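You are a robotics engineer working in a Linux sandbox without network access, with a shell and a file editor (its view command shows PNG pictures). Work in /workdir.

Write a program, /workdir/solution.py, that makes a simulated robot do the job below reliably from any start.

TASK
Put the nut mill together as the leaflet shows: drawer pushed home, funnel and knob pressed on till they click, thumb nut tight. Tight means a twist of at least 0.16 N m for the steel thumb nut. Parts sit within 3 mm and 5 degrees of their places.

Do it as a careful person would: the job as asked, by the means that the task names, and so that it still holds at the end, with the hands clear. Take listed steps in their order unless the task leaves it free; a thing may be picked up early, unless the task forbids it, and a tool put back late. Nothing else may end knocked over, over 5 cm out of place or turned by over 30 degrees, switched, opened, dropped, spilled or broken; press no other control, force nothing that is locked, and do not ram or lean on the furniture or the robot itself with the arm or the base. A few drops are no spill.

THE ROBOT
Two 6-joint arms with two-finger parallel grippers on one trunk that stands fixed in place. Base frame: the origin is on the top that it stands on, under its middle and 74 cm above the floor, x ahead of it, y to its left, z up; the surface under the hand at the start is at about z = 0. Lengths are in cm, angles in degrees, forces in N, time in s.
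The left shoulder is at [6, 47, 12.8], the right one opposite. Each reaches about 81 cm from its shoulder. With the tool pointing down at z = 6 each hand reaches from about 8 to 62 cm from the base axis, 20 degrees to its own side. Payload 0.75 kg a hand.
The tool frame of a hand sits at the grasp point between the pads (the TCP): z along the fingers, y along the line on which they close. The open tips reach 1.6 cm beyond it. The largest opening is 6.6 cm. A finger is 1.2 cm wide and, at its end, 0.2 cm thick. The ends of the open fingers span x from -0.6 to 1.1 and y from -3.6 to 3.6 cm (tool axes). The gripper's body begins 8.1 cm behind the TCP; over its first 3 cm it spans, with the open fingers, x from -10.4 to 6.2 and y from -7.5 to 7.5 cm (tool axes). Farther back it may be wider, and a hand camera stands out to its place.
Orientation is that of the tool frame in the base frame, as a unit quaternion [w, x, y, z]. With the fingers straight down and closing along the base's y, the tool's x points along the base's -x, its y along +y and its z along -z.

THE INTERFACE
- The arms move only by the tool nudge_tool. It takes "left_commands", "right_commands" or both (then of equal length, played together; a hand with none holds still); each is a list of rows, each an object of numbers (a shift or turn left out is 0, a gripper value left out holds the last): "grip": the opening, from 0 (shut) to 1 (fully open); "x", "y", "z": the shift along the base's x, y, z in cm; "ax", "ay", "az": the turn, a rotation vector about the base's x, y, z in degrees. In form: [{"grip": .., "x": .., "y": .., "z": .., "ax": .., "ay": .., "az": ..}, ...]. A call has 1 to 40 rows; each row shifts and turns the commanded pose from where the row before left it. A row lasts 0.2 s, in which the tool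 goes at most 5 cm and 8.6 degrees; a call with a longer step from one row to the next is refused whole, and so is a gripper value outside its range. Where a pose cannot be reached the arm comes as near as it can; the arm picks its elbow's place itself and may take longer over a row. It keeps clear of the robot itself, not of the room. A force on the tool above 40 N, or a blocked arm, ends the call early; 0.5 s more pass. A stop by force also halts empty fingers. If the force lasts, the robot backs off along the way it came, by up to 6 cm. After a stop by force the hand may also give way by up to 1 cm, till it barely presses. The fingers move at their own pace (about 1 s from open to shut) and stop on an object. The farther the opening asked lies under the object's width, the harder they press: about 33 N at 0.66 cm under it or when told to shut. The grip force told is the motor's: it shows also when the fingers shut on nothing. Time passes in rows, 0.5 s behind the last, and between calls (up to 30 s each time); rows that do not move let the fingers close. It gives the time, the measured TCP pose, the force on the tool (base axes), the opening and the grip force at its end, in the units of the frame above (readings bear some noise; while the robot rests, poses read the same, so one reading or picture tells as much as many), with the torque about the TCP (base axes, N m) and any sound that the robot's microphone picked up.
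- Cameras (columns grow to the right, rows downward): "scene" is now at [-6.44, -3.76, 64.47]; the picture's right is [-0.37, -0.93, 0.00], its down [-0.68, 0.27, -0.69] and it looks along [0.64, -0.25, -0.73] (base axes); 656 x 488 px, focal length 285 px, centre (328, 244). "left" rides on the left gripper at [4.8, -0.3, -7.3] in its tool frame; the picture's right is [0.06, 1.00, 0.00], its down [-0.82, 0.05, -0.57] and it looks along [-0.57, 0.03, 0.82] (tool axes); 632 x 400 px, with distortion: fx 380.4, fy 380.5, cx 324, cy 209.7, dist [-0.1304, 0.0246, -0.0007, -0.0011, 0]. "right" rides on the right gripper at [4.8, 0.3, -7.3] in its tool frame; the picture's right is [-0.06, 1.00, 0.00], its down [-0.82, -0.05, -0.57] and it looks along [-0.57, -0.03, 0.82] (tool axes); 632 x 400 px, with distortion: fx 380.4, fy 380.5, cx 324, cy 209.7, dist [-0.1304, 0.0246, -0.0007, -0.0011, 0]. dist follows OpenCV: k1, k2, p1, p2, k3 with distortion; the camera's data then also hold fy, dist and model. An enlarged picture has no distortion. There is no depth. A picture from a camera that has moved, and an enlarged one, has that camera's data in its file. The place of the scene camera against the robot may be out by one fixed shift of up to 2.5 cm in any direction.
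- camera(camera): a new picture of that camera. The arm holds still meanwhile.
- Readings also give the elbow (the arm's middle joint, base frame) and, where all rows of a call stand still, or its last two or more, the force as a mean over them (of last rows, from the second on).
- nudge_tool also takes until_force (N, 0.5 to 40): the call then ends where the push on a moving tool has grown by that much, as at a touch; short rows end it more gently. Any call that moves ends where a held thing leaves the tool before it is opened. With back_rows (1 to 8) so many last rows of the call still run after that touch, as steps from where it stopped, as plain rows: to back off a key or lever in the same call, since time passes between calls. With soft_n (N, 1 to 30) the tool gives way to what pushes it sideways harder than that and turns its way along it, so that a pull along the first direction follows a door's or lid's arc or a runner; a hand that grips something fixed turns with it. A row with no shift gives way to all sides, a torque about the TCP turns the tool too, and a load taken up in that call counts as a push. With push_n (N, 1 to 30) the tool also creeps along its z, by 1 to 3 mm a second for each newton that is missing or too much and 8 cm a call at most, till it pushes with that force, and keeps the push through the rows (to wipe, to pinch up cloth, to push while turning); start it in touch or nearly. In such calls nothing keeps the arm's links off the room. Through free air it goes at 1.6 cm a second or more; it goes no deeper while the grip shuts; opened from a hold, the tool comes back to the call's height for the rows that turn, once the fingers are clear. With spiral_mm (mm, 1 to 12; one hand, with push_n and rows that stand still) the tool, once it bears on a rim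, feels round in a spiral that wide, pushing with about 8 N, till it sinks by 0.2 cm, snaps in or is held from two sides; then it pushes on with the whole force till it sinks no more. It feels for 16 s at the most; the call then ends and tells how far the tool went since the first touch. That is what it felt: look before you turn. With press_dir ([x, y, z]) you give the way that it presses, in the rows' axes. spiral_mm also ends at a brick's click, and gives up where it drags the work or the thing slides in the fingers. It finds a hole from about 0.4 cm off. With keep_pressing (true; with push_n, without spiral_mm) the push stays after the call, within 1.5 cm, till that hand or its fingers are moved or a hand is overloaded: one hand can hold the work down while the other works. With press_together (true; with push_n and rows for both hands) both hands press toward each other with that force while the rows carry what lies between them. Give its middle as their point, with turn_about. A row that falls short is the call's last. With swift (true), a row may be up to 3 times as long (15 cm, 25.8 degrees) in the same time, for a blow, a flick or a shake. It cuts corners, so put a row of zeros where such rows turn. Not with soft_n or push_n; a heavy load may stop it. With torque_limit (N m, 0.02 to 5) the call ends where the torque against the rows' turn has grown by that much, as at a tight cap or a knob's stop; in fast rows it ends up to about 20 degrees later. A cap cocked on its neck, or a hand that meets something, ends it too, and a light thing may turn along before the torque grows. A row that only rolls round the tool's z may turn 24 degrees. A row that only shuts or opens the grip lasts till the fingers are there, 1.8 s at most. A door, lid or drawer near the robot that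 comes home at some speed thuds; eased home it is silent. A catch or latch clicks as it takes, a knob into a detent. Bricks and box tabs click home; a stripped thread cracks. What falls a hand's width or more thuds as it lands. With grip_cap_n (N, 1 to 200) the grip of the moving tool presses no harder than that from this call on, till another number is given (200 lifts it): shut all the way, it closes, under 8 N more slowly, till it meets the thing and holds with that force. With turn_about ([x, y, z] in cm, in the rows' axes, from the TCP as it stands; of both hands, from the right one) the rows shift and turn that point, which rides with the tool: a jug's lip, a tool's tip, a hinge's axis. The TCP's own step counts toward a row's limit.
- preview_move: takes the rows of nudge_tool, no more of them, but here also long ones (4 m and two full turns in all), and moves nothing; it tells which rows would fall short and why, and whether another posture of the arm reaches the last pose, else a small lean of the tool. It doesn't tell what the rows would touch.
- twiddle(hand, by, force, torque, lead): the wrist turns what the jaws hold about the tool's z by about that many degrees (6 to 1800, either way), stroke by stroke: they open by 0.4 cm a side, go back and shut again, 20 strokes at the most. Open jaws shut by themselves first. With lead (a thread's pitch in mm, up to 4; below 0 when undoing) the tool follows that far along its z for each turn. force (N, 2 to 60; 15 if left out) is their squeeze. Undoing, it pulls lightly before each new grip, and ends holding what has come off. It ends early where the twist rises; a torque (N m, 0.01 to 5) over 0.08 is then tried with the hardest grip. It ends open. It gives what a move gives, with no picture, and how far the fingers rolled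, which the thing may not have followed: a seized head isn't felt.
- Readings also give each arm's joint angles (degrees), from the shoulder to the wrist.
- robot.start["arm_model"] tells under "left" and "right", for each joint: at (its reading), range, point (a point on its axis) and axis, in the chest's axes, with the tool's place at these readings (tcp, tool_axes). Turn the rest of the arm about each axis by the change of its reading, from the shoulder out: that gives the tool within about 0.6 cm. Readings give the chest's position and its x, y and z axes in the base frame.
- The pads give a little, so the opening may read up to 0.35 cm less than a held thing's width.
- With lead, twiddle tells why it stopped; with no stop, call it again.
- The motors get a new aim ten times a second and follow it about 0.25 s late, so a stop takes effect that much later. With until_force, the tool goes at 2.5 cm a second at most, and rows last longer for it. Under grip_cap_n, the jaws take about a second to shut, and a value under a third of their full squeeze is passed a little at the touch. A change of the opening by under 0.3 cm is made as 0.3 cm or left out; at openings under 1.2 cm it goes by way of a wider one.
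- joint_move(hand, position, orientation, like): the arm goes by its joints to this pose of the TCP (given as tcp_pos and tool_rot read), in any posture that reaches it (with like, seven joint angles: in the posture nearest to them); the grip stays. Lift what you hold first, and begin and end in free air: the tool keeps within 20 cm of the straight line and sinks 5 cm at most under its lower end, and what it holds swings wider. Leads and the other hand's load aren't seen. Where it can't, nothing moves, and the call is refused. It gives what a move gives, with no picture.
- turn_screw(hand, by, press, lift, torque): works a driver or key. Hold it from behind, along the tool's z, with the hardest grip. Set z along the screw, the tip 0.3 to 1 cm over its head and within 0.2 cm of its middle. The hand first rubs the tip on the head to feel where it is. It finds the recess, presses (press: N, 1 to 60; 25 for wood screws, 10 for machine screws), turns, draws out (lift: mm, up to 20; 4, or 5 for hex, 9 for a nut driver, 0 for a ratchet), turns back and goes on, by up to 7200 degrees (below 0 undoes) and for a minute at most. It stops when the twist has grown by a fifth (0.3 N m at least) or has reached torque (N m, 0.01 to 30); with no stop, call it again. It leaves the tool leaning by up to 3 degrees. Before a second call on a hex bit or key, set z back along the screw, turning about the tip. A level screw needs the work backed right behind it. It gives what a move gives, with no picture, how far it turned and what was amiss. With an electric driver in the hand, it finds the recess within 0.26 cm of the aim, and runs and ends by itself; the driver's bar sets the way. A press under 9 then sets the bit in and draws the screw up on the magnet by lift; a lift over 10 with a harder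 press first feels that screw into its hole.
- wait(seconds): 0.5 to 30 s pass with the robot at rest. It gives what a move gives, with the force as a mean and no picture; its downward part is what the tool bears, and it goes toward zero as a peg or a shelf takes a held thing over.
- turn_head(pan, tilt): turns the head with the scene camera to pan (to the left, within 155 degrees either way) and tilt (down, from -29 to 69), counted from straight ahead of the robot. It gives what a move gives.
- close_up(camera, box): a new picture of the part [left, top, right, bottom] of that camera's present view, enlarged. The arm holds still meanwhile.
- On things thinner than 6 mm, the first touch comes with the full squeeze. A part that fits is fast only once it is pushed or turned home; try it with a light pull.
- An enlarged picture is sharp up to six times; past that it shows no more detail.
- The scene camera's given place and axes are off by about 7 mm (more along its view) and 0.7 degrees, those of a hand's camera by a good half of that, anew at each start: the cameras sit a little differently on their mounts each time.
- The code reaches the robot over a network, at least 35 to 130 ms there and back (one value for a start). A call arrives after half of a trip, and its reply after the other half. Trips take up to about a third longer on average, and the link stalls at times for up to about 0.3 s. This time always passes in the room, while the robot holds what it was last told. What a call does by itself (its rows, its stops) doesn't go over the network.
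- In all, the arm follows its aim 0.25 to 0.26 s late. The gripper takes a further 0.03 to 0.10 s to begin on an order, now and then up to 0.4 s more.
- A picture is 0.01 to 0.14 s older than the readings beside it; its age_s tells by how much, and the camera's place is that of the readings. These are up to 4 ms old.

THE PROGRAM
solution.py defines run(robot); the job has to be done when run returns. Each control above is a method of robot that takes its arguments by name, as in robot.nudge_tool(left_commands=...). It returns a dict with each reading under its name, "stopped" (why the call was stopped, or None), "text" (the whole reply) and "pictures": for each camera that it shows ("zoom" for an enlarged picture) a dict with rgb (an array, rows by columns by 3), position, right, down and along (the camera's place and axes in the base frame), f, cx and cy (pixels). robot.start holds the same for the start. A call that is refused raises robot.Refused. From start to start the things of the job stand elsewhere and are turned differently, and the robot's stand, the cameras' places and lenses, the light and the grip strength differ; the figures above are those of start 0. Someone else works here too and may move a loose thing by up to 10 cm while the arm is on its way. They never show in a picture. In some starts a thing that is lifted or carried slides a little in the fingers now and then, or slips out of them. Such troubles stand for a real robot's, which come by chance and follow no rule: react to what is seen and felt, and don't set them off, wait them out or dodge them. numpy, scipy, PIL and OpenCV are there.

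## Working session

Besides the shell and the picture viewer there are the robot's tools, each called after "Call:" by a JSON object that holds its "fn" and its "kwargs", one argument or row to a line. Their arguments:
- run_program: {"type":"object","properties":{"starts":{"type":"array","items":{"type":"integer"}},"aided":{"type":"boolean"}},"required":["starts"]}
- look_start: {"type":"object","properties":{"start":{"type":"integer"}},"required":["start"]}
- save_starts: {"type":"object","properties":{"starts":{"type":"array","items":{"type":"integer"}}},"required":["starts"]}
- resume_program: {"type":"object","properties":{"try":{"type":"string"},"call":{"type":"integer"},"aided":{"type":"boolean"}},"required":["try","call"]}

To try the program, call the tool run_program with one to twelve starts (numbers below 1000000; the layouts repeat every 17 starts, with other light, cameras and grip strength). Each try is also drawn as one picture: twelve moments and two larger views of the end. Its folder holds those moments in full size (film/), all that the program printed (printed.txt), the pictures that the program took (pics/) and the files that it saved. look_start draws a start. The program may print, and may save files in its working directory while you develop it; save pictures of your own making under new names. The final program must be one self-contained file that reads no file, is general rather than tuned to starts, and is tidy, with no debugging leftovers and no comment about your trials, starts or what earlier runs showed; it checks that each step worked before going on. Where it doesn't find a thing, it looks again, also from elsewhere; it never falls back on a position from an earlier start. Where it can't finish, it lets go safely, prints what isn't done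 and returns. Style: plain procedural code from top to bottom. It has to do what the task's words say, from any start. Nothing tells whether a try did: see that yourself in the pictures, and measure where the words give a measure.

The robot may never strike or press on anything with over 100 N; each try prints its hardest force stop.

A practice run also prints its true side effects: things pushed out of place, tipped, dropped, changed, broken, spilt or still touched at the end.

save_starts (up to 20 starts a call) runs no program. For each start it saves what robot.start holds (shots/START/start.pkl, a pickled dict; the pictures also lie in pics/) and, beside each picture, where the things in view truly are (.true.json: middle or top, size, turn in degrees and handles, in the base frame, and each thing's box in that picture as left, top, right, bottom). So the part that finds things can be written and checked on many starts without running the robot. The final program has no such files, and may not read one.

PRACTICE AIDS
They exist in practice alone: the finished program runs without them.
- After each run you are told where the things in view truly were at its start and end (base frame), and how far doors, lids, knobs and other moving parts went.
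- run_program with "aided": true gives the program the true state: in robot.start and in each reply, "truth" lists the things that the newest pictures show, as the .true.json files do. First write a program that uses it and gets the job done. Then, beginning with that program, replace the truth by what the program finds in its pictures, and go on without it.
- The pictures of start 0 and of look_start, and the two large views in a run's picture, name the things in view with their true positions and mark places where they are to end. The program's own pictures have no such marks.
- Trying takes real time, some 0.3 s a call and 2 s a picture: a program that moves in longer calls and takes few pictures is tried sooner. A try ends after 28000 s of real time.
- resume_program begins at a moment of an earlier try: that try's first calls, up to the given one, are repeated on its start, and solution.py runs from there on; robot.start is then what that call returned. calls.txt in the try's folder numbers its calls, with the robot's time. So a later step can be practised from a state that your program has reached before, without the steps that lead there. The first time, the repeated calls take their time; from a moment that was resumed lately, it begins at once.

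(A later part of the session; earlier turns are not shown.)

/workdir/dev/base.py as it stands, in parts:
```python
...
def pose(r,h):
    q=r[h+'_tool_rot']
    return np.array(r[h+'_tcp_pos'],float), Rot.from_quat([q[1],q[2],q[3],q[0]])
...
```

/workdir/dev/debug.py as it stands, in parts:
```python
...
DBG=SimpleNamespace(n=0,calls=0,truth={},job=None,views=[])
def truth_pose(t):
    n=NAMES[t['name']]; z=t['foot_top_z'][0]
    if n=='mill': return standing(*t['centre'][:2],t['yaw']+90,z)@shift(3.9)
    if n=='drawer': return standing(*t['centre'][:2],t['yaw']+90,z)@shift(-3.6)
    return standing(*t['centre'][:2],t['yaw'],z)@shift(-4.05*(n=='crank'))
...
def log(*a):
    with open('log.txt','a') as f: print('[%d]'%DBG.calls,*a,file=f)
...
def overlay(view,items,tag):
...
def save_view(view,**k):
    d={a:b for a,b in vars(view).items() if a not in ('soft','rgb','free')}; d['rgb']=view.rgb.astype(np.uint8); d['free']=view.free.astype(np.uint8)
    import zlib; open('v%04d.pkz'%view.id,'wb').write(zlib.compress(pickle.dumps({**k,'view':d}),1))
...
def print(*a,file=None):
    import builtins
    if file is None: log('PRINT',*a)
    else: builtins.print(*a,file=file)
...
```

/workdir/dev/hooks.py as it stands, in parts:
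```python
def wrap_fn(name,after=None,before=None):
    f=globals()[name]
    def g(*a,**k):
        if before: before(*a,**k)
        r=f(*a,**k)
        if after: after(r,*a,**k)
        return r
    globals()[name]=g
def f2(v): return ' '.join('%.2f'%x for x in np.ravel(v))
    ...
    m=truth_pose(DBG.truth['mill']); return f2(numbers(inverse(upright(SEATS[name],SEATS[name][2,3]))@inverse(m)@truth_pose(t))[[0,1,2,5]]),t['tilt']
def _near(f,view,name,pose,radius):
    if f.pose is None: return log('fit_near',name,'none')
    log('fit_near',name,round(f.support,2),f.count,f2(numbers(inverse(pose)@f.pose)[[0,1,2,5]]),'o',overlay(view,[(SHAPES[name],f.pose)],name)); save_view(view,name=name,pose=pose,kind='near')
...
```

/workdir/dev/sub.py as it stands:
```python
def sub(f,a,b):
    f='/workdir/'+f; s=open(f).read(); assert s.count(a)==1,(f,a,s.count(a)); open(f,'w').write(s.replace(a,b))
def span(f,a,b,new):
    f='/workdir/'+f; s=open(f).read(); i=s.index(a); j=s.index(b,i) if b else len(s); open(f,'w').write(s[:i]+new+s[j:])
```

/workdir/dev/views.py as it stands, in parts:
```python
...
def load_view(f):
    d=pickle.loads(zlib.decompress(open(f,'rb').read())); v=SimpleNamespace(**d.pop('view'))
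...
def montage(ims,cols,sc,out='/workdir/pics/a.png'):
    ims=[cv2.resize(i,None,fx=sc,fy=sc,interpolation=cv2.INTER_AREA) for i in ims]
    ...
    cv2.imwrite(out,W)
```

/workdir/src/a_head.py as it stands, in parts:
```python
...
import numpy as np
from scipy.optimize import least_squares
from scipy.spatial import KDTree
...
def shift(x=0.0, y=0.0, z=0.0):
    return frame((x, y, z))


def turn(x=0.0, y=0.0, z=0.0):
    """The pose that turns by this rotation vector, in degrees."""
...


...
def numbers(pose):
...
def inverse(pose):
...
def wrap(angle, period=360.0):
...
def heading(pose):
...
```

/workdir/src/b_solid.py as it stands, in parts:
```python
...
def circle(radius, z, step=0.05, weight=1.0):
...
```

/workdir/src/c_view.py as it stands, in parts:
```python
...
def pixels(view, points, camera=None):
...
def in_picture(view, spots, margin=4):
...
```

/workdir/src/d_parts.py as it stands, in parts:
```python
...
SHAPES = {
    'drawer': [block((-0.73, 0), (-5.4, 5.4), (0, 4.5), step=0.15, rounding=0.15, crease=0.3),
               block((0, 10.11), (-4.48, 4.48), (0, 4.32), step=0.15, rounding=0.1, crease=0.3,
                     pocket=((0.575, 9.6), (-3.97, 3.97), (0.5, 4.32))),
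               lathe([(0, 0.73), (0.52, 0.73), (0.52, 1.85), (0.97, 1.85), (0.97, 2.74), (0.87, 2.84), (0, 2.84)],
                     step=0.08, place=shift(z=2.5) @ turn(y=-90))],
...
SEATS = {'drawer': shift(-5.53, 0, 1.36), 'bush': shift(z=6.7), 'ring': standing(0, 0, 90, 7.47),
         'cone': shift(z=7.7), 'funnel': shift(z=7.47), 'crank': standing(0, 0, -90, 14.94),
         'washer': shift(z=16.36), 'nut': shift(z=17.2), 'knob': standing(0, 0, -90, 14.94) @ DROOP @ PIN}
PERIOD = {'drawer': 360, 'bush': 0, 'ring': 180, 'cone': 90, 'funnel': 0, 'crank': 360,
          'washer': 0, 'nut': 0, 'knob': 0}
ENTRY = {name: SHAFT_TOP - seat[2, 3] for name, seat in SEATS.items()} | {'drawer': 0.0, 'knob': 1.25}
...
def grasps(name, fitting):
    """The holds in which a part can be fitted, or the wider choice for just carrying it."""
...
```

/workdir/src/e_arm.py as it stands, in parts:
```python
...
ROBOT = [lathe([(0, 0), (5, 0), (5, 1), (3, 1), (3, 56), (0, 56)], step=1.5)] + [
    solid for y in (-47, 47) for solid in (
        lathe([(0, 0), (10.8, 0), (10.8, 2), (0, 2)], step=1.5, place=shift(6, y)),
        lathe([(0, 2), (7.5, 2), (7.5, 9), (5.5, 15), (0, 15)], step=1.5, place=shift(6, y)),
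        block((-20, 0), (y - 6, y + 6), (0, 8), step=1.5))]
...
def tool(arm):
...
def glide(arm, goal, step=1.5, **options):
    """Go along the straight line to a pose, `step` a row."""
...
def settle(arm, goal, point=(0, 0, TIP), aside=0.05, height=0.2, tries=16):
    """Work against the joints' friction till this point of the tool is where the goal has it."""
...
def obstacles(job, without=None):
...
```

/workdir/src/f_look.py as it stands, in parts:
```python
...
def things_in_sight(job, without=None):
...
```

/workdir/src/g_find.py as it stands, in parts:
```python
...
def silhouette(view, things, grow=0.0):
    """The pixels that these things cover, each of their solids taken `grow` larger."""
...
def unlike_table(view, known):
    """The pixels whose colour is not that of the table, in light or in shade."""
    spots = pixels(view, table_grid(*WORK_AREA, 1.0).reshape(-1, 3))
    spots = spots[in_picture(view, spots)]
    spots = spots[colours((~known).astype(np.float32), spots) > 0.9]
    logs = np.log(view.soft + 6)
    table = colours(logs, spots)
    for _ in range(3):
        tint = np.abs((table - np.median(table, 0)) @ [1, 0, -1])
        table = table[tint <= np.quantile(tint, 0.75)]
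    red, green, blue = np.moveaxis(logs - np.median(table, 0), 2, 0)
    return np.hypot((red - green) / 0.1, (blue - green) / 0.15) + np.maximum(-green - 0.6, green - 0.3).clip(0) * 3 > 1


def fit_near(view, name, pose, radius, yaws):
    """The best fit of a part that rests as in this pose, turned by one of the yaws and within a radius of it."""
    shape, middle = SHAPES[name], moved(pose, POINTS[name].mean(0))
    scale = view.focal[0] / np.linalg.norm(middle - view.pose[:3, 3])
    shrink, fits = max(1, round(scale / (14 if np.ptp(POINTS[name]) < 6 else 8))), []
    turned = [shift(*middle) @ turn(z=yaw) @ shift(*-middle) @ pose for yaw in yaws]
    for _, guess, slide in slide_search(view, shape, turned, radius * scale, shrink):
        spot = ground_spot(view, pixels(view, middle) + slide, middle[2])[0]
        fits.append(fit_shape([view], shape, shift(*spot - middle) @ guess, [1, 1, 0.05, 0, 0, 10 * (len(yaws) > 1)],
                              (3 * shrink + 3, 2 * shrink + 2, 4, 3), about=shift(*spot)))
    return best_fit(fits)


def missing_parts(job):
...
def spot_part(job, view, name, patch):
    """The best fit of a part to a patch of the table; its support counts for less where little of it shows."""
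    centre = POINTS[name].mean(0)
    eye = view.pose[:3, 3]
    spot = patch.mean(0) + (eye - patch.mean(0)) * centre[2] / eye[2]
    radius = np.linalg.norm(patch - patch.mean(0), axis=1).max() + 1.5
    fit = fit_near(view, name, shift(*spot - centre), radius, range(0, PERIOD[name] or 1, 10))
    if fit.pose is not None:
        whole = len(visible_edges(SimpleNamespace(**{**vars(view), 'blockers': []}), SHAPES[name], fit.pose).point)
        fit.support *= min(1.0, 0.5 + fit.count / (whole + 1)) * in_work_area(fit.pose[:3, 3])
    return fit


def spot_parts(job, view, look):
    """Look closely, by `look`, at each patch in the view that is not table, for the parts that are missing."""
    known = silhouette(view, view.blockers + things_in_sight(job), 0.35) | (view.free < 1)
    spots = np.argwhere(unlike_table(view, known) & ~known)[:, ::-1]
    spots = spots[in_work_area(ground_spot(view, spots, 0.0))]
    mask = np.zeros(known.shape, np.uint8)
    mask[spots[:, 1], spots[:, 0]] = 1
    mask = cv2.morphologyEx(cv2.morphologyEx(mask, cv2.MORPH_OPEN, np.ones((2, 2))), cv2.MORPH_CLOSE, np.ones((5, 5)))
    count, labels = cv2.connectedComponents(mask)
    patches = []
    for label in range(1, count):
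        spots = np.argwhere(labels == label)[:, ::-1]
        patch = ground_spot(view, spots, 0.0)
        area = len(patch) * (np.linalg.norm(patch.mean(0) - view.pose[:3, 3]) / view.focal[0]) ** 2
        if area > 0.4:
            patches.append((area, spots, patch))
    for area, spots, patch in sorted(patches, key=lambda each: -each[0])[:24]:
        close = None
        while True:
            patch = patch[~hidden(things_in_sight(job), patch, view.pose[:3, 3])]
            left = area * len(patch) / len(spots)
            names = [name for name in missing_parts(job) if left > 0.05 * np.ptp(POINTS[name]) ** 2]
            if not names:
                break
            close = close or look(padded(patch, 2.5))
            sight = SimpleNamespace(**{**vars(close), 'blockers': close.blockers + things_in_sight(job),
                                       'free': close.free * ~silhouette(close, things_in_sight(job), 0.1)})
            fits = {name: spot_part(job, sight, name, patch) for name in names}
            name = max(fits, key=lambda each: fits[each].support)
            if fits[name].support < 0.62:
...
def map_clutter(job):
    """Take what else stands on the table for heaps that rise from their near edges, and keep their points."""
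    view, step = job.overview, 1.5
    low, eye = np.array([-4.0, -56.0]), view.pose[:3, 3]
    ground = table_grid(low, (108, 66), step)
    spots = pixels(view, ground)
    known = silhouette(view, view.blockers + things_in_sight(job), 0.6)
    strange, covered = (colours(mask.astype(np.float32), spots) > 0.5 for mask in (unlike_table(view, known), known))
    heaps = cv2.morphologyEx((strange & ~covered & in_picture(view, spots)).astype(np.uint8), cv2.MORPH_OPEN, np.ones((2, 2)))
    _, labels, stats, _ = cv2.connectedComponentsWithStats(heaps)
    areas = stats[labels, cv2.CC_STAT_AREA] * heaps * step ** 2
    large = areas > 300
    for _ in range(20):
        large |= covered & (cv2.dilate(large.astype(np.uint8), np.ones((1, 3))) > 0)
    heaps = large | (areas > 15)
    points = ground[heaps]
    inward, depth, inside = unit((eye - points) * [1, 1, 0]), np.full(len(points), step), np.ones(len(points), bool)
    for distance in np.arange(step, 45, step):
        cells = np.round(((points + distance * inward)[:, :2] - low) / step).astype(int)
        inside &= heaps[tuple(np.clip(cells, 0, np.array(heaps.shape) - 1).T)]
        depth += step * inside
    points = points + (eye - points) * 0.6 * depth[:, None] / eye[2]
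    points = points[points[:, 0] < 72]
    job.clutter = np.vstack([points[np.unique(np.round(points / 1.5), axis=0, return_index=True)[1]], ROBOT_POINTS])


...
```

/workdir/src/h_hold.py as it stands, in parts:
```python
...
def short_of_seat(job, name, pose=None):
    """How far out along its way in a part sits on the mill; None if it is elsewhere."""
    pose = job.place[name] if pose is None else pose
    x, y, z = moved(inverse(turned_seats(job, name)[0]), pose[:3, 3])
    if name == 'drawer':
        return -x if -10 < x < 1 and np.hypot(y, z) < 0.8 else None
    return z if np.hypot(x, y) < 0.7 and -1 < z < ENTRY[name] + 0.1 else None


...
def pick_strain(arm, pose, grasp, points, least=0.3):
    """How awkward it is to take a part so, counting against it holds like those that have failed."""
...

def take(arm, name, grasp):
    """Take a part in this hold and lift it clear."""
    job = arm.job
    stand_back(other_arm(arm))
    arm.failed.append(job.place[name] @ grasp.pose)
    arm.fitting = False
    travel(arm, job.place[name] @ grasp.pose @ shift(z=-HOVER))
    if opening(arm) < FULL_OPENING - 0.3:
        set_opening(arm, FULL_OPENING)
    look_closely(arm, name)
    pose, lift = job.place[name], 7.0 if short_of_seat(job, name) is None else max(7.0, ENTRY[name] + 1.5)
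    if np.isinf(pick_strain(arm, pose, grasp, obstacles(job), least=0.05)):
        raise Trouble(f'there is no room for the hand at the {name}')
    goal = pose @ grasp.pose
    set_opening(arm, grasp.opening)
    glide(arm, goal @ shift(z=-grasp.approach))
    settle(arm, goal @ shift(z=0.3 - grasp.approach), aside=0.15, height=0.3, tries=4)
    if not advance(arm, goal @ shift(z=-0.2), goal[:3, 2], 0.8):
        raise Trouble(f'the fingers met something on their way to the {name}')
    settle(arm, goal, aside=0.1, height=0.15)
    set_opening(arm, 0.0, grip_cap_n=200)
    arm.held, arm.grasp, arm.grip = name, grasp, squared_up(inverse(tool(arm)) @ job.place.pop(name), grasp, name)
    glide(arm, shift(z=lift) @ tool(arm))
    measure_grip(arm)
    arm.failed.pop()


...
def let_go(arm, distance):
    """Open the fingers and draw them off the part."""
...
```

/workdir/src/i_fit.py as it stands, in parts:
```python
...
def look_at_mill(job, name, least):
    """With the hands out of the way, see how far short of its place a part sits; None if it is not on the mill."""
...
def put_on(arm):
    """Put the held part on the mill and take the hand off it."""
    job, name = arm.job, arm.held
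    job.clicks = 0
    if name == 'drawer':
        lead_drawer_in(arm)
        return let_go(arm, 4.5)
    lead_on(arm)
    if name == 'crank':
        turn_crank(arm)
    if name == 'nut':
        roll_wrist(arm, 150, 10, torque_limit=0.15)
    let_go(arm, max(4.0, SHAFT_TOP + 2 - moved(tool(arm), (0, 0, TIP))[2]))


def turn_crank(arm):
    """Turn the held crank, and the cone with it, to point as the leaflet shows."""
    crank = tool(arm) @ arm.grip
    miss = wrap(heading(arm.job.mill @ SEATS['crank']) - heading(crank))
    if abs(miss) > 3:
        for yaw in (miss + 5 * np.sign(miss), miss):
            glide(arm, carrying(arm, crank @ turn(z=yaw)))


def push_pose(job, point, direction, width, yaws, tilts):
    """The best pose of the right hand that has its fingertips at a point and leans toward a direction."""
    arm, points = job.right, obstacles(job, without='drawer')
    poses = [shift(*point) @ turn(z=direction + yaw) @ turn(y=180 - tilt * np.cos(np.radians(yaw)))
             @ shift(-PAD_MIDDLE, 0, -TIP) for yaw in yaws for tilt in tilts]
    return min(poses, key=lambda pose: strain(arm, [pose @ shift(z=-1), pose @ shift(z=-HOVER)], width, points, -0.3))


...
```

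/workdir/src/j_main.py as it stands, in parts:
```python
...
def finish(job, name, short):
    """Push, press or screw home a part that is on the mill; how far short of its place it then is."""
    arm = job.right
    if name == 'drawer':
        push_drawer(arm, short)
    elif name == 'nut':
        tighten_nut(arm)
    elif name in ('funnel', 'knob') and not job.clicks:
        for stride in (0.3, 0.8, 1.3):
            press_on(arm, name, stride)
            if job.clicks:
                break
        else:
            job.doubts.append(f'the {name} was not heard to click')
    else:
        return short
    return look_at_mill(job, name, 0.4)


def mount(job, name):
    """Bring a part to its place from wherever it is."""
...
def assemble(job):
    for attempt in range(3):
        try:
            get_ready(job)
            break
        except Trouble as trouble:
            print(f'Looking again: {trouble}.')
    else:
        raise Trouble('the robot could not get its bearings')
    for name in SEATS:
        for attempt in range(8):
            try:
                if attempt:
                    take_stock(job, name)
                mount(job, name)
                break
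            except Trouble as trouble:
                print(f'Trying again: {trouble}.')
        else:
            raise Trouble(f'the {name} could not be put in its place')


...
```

View /workdir/pics/a.png

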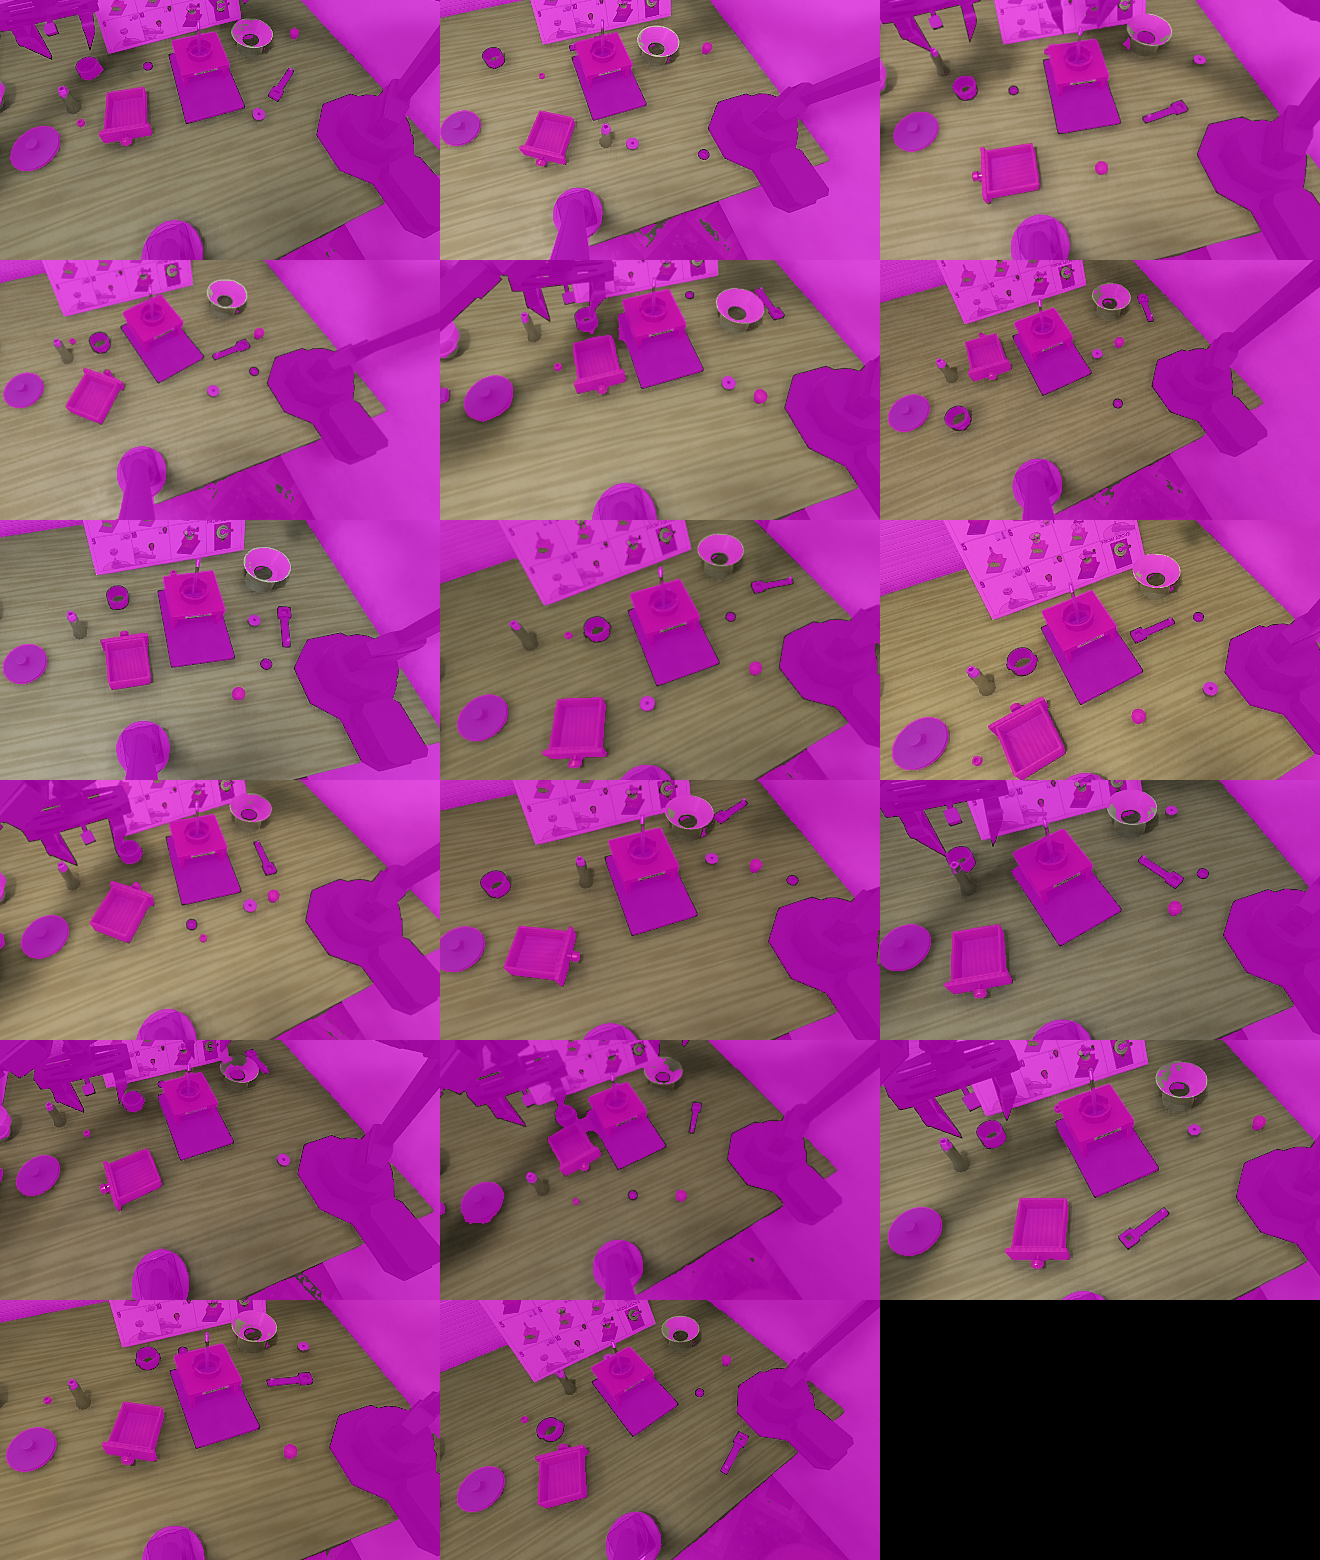

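```bash
cd /workdir; python3 - <<'E'
exec(open('dev/sub.py').read())
f='src/g_find.py'
sub(f,"axis=1).max() + 1.5\n","axis=1).max() + 1.0 + centre[2]\n")
sub(f,"left > 0.05 * np.ptp","left > 0.015 * np.ptp")
sub(f,"""    heaps = cv2.morphologyEx((strange & ~covered & in_picture(view, spots)).astype(np.uint8), cv2.MORPH_OPEN, np.ones((2, 2)))
""","""    heaps = tidied(strange & ~covered & in_picture(view, spots), 3)
""")
sub(f,"""    mask = np.zeros(known.shape, np.uint8)
    mask[spots[:, 1], spots[:, 0]] = 1
    mask = cv2.morphologyEx(cv2.morphologyEx(mask, cv2.MORPH_OPEN, np.ones((2, 2))), cv2.MORPH_CLOSE, np.ones((5, 5)))
    count, labels = cv2.connectedComponents(mask)
""","""    mask = np.zeros(known.shape, bool)
    mask[spots[:, 1], spots[:, 0]] = True
    count, labels = cv2.connectedComponents(tidied(mask, 5))
""")
sub(f,"def fit_near(",'''def tidied(mask, gap):
    """A mask without its specks and with its narrow gaps closed."""
    solid = ndimage.binary_opening(mask, np.ones((2, 2)))
    return cv2.morphologyEx(solid.astype(np.uint8), cv2.MORPH_CLOSE, np.ones((gap, gap)))


def fit_near(''')
sub('src/a_head.py',"from scipy.optimize","from scipy import ndimage\nfrom scipy.optimize")
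sub('src/j_main.py',"""    for attempt in range(3):
        try:
            get_ready""","""    for _ in range(3):
        try:
            get_ready""")
span('src/i_fit.py',"def turn_crank(","def push_pose(","")
sub('src/i_fit.py',"    if name == 'crank':\n        turn_crank(arm)\n","")
f='src/h_hold.py'
sub(f,'''def take(arm, name, grasp):
    """Take a part in this hold and lift it clear."""
''','''def close_on(arm, name, grasp):
    """Go to a part, look at it and close the fingers on it in this hold."""
''')
sub(f,"""    pose, lift = job.place[name], 7.0 if short_of_seat(job, name) is None else max(7.0, ENTRY[name] + 1.5)
""","""    pose = job.place[name]
""")
sub(f,"""    glide(arm, shift(z=lift) @ tool(arm))
""",'''

def take(arm, name, grasp):
    """Take a part in this hold and lift it clear."""
    lift = 7.0 if short_of_seat(arm.job, name) is None else max(7.0, ENTRY[name] + 1.5)
    close_on(arm, name, grasp)
    glide(arm, shift(z=lift) @ tool(arm))
''')
open('src/i_fit.py','a').write('''

def point_crank(job):
    """Turn the crank by its knob to point as the leaflet shows."""
    arm, knob = job.right, job.place['knob']
    miss = wrap(heading(job.mill @ SEATS['crank']) - heading(job.place['crank']))
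    if abs(miss) > 2.0:
        points = obstacles(job)
        close_on(arm, 'knob', min(grasps('knob', True), key=lambda grasp: pick_strain(arm, knob, grasp, points)))
        start = tool(arm)
        for yaw in np.linspace(0, miss, 2 + int(abs(miss) / 6))[1:]:
            swing = job.mill @ turn(z=yaw) @ inverse(job.mill)
            glide(arm, swing @ start, step=0.4)
        settle(arm, swing @ start, aside=0.1, tries=5)
        job.place['crank'] = swing @ job.place['crank']
        let_go(arm, 4.0)
''')
sub('src/j_main.py',"""            job.doubts.append(f'the {name} was not heard to click')
    else:
        return short
""","""            job.doubts.append(f'the {name} was not heard to click')
    elif name != 'knob':
        return short
    if name == 'knob':
        look_at_mill(job, name, 0.4)
        point_crank(job)
""")
sub('dev/hooks.py',"def _near(f,view,name,pose,radius):\n","def _near(f,view,name,pose,radius,yaws):\n    if radius!=1.5: return\n")
open('dev/hooks.py','a').write('''
def _sp(f,job,view,name,patch):
    DBG.sp.append('%s %.2f'%(name,f.support)); 
    if view.id not in DBG.saved: DBG.saved.add(view.id); save_view(view,name='',kind='spot',patch=patch,place=dict(job.place),mill=job.mill)
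    if f.support>.5: DBG.sp[-1]+='@%d(%.0f,%.0f)'%(view.id,*f.pose[:2,3])
DBG.sp=[]; DBG.saved=set()
wrap_fn('spot_part',_sp)
def _sps0(job,view,look): DBG.sp=[]; DBG.before=set(job.place); DBG.c0=_time.process_time(); save_view(view,name='',kind='wide',place=dict(job.place),mill=job.mill)
def _sps(r,job,view,look):
    log('spot',view.camera,view.id,'cpu %.0f'%(_time.process_time()-DBG.c0),[s for s in DBG.sp if '@' in s],'missing',missing_parts(job),'o',overlay(view,[(SHAPES[n],p) for n,p in job.place.items()],'spot'))
    if 'mill' in DBG.truth:
        fix=job.mill@inverse(truth_pose(DBG.truth['mill']))
        for n in set(job.place)-DBG.before:
            if n in DBG.truth:
                e=numbers(inverse(fix@truth_pose(DBG.truth[n]))@job.place[n]); e[5]=wrap(e[5],PERIOD[n] or 1e-3)
                if np.hypot(*e[:2])>.6 or abs(e[5])>4: log('OFF',n,f2(e))
wrap_fn('spot_parts',_sps,_sps0)
def _mc(r,job):
    v=job.overview; im=v.rgb[...,::-1].astype(np.uint8).copy()
    for p,u in zip(job.clutter,pixels(v,job.clutter)): cv2.circle(im,tuple(np.round(u).astype(int).tolist()),1,(0,int(max(0,255-p[2]*12)),255),-1)
    DBG.n+=1; cv2.imwrite('o%03d.jpg'%DBG.n,im); log('clutter',len(job.clutter),'o',DBG.n); save_view(v,name='',kind='over',place=dict(job.place),mill=job.mill)
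wrap_fn('map_clutter',_mc)
''')
E
cat > dev/t6.py <<'E'
exec(open('/workdir/dev/views.py').read())
V=[load_view(f) for f in sorted(glob.glob('/workdir/runs/024_start0/v00*.pkz'))]
over_,d=[x for x in V if x[1].kind=='over'][0]; tiles=[v for v,dd in V if dd.kind=='tile']
for v in tiles+[over_]: v.blockers=[(ROBOT,np.eye(4))]
job=SimpleNamespace(mill=d.mill,place={},fitted=[],left=SimpleNamespace(held=None),right=SimpleNamespace(held=None),overview=over_)
def look(p): return min(tiles[1:],key=lambda v:np.abs((pixels(v,p.mean(0))-v.size/2)/v.size).max())
_s=spot_part
def spot_part(job,view,name,patch):
    f=_s(job,view,name,patch); print(name,'%.2f'%f.support,end=', '); return f
t=time.time(); spot_parts(job,tiles[0],look); print(time.time()-t)
for n,p in job.place.items(): print(n,numbers(inverse(d.place[n])@p))
t=time.time(); map_clutter(job); print(time.time()-t,len(job.clutter))
im=over_.rgb[...,::-1].astype(np.uint8).copy()
for p,u in zip(job.clutter,pixels(over_,job.clutter)): cv2.circle(im,tuple(np.round(u).astype(int).tolist()),1,(0,int(max(0,255-p[2]*12)),255),-1)
side=np.full_like(im,255)
for p in job.clutter:
    if -35<p[1]<0 and p[0]>20: cv2.circle(side,(int(p[0]*8),int(450-p[2]*8)),1,(0,0,0),-1)
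cv2.line(side,(int(52.8*8),450),(int(72.1*8),int(450-26.5*8)),(0,0,255))
montage([im,side],2,1)
E
python3 dev/t6.py
```

```text
drawer 0.33, bush 0.00, ring 0.46, cone 0.00, funnel 0.77, crank 0.00, washer 0.00, nut 0.00, knob 0.00, drawer 0.35, bush 0.00, ring 0.00, cone 0.00, crank 0.34, washer 0.00, nut 0.00, knob 0.00, drawer 0.42, bush 0.45, ring 0.41, cone 0.35, crank 0.54, washer 0.45, nut 0.40, knob 0.00, drawer 0.25, bush 0.67, ring 0.37, cone 0.36, crank 0.91, washer 0.59, nut 0.93, knob 0.70, drawer 0.25, bush 0.67, ring 0.37, cone 0.36, crank 0.91, washer 0.59, knob 0.53, bush 0.35, ring 0.32, washer 0.37, knob 0.45, drawer 0.42, bush 0.39, ring 0.30, cone 0.47, washer 0.45, knob 0.61, drawer 0.39, bush 0.56, ring 0.27, cone 0.34, washer 0.65, knob 0.94, bush 0.44, washer 0.45, bush 0.58, 21.926623344421387
funnel [  0.01   0.08  -0.02  -0.    -0.   -99.36]
nut [ 0.   -0.08 -0.    0.    0.   89.64]
crank [-0.09 -0.11 -0.    0.    0.   -0.05]
knob [   0.12    0.01   -0.     -0.     -0.   -162.36]
0.017882347106933594 2986
```

```bash
cd /workdir; cat >> dev/t6.py <<'E'
job.place={}
v=tiles[0]; known=silhouette(v,v.blockers+things_in_sight(job),.35); m=unlike_table(v,known)&~known
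im2=v.rgb[...,::-1].astype(np.uint8).copy(); im2[m]=im2[m]*.4+np.array([150,0,150]); im2[known]//=3
montage([im,side,im2],2,1)
E
sed -i 's/^t=time.time(); spot_parts.*/job.place=dict(d.place)/' dev/t6.py; python3 dev/t6.py >/dev/null
```

```text
(no output)
```

View /workdir/pics/a.png

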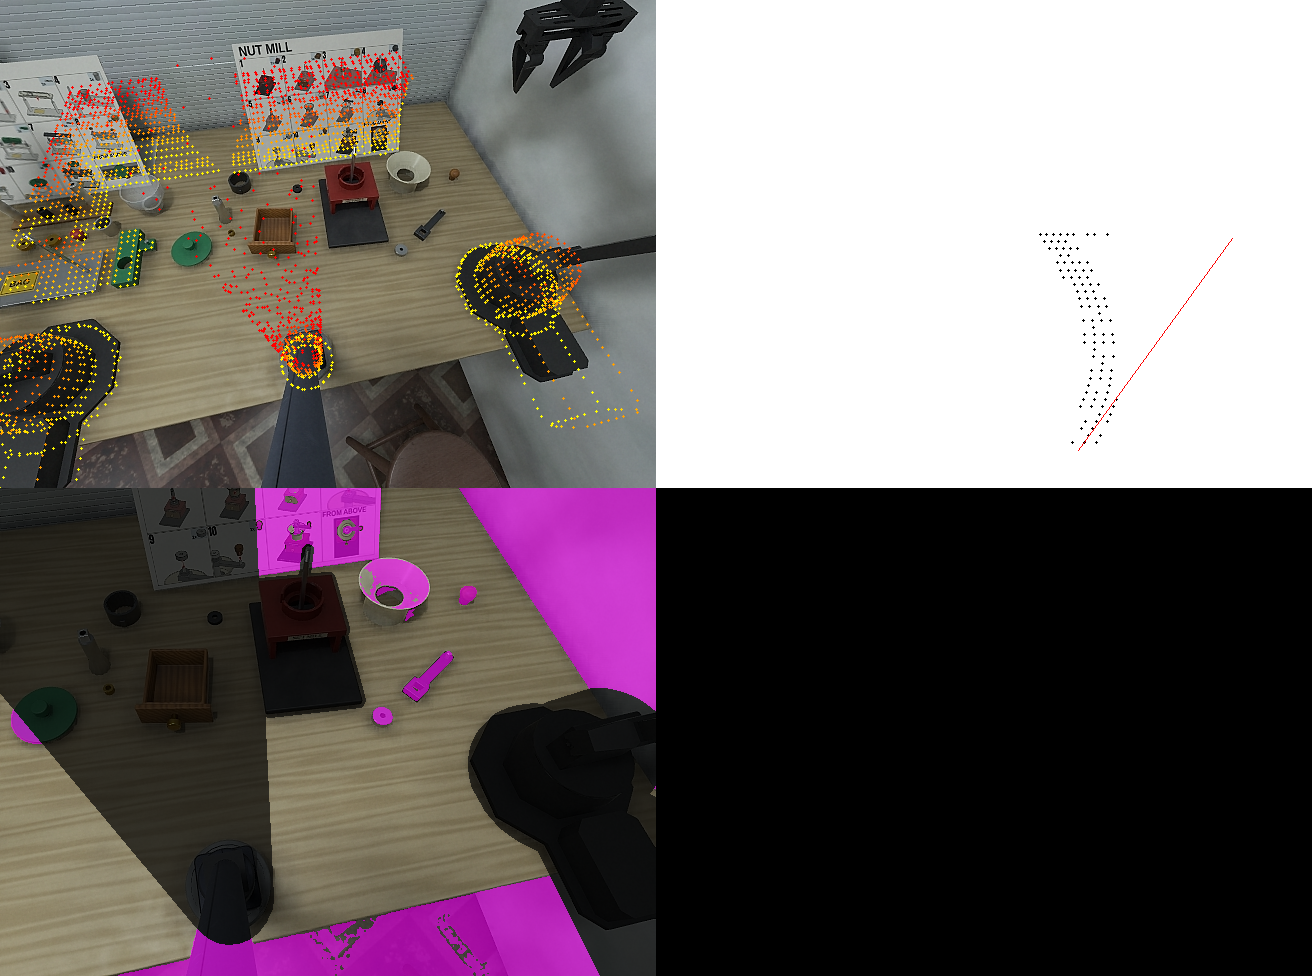

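```bash
cd /workdir; ls src dev runs; wc -l src/*; cat dev/mk.sh
```

```text
dev:
base.py
cal.pkl
cal0.py
calls.py
debug.py
e1.py
e10.py
e11.py
e2.py
e3.py
e4.py
e5.py
e6.py
e7.py
e8.py
e9.py
fb.py
fb2.py
fb3.py
fe.py
ff.py
ff2.py
fp.py
hooks.py
kin.py
lay.py
lg.sh
load.py
mk.sh
ml.py
mont.py
ov.py
parts.py
plan_test.py
plot.py
pts.py
res.sh
sub.py
sv.py
t1.py
t2.py
t3.py
t4.py
t5.py
t6.py
views.py
vis.py

runs:
002_start1
003_start1
004_start1
005_start0
006_start0
006_start13
006_start4
007_start0
008_start0
008_start13
008_start4
009_start0
010_start0
011_start0
012_start0
013_start0
014_start0
015_start0
016_start0
017_start0
018_start0
019_start0
020_start0
021_start0
022_start0
023_start0
024_start0
025_start0
026_start0

src:
a_head.py
b_solid.py
c_view.py
d_parts.py
e_arm.py
f_look.py
g_find.py
h_hold.py
i_fit.py
j_main.py
   80 src/a_head.py
  181 src/b_solid.py
  143 src/c_view.py
  135 src/d_parts.py
  313 src/e_arm.py
  238 src/f_look.py
  185 src/g_find.py
  235 src/h_hold.py
  260 src/i_fit.py
  178 src/j_main.py
 1948 total
#!/bin/bash
cd /workdir; cat src/*.py > solution.py; for f in "$@"; do cat dev/$f.py >> solution.py; done; python3 -m py_compile solution.py && wc -l solution.py
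```

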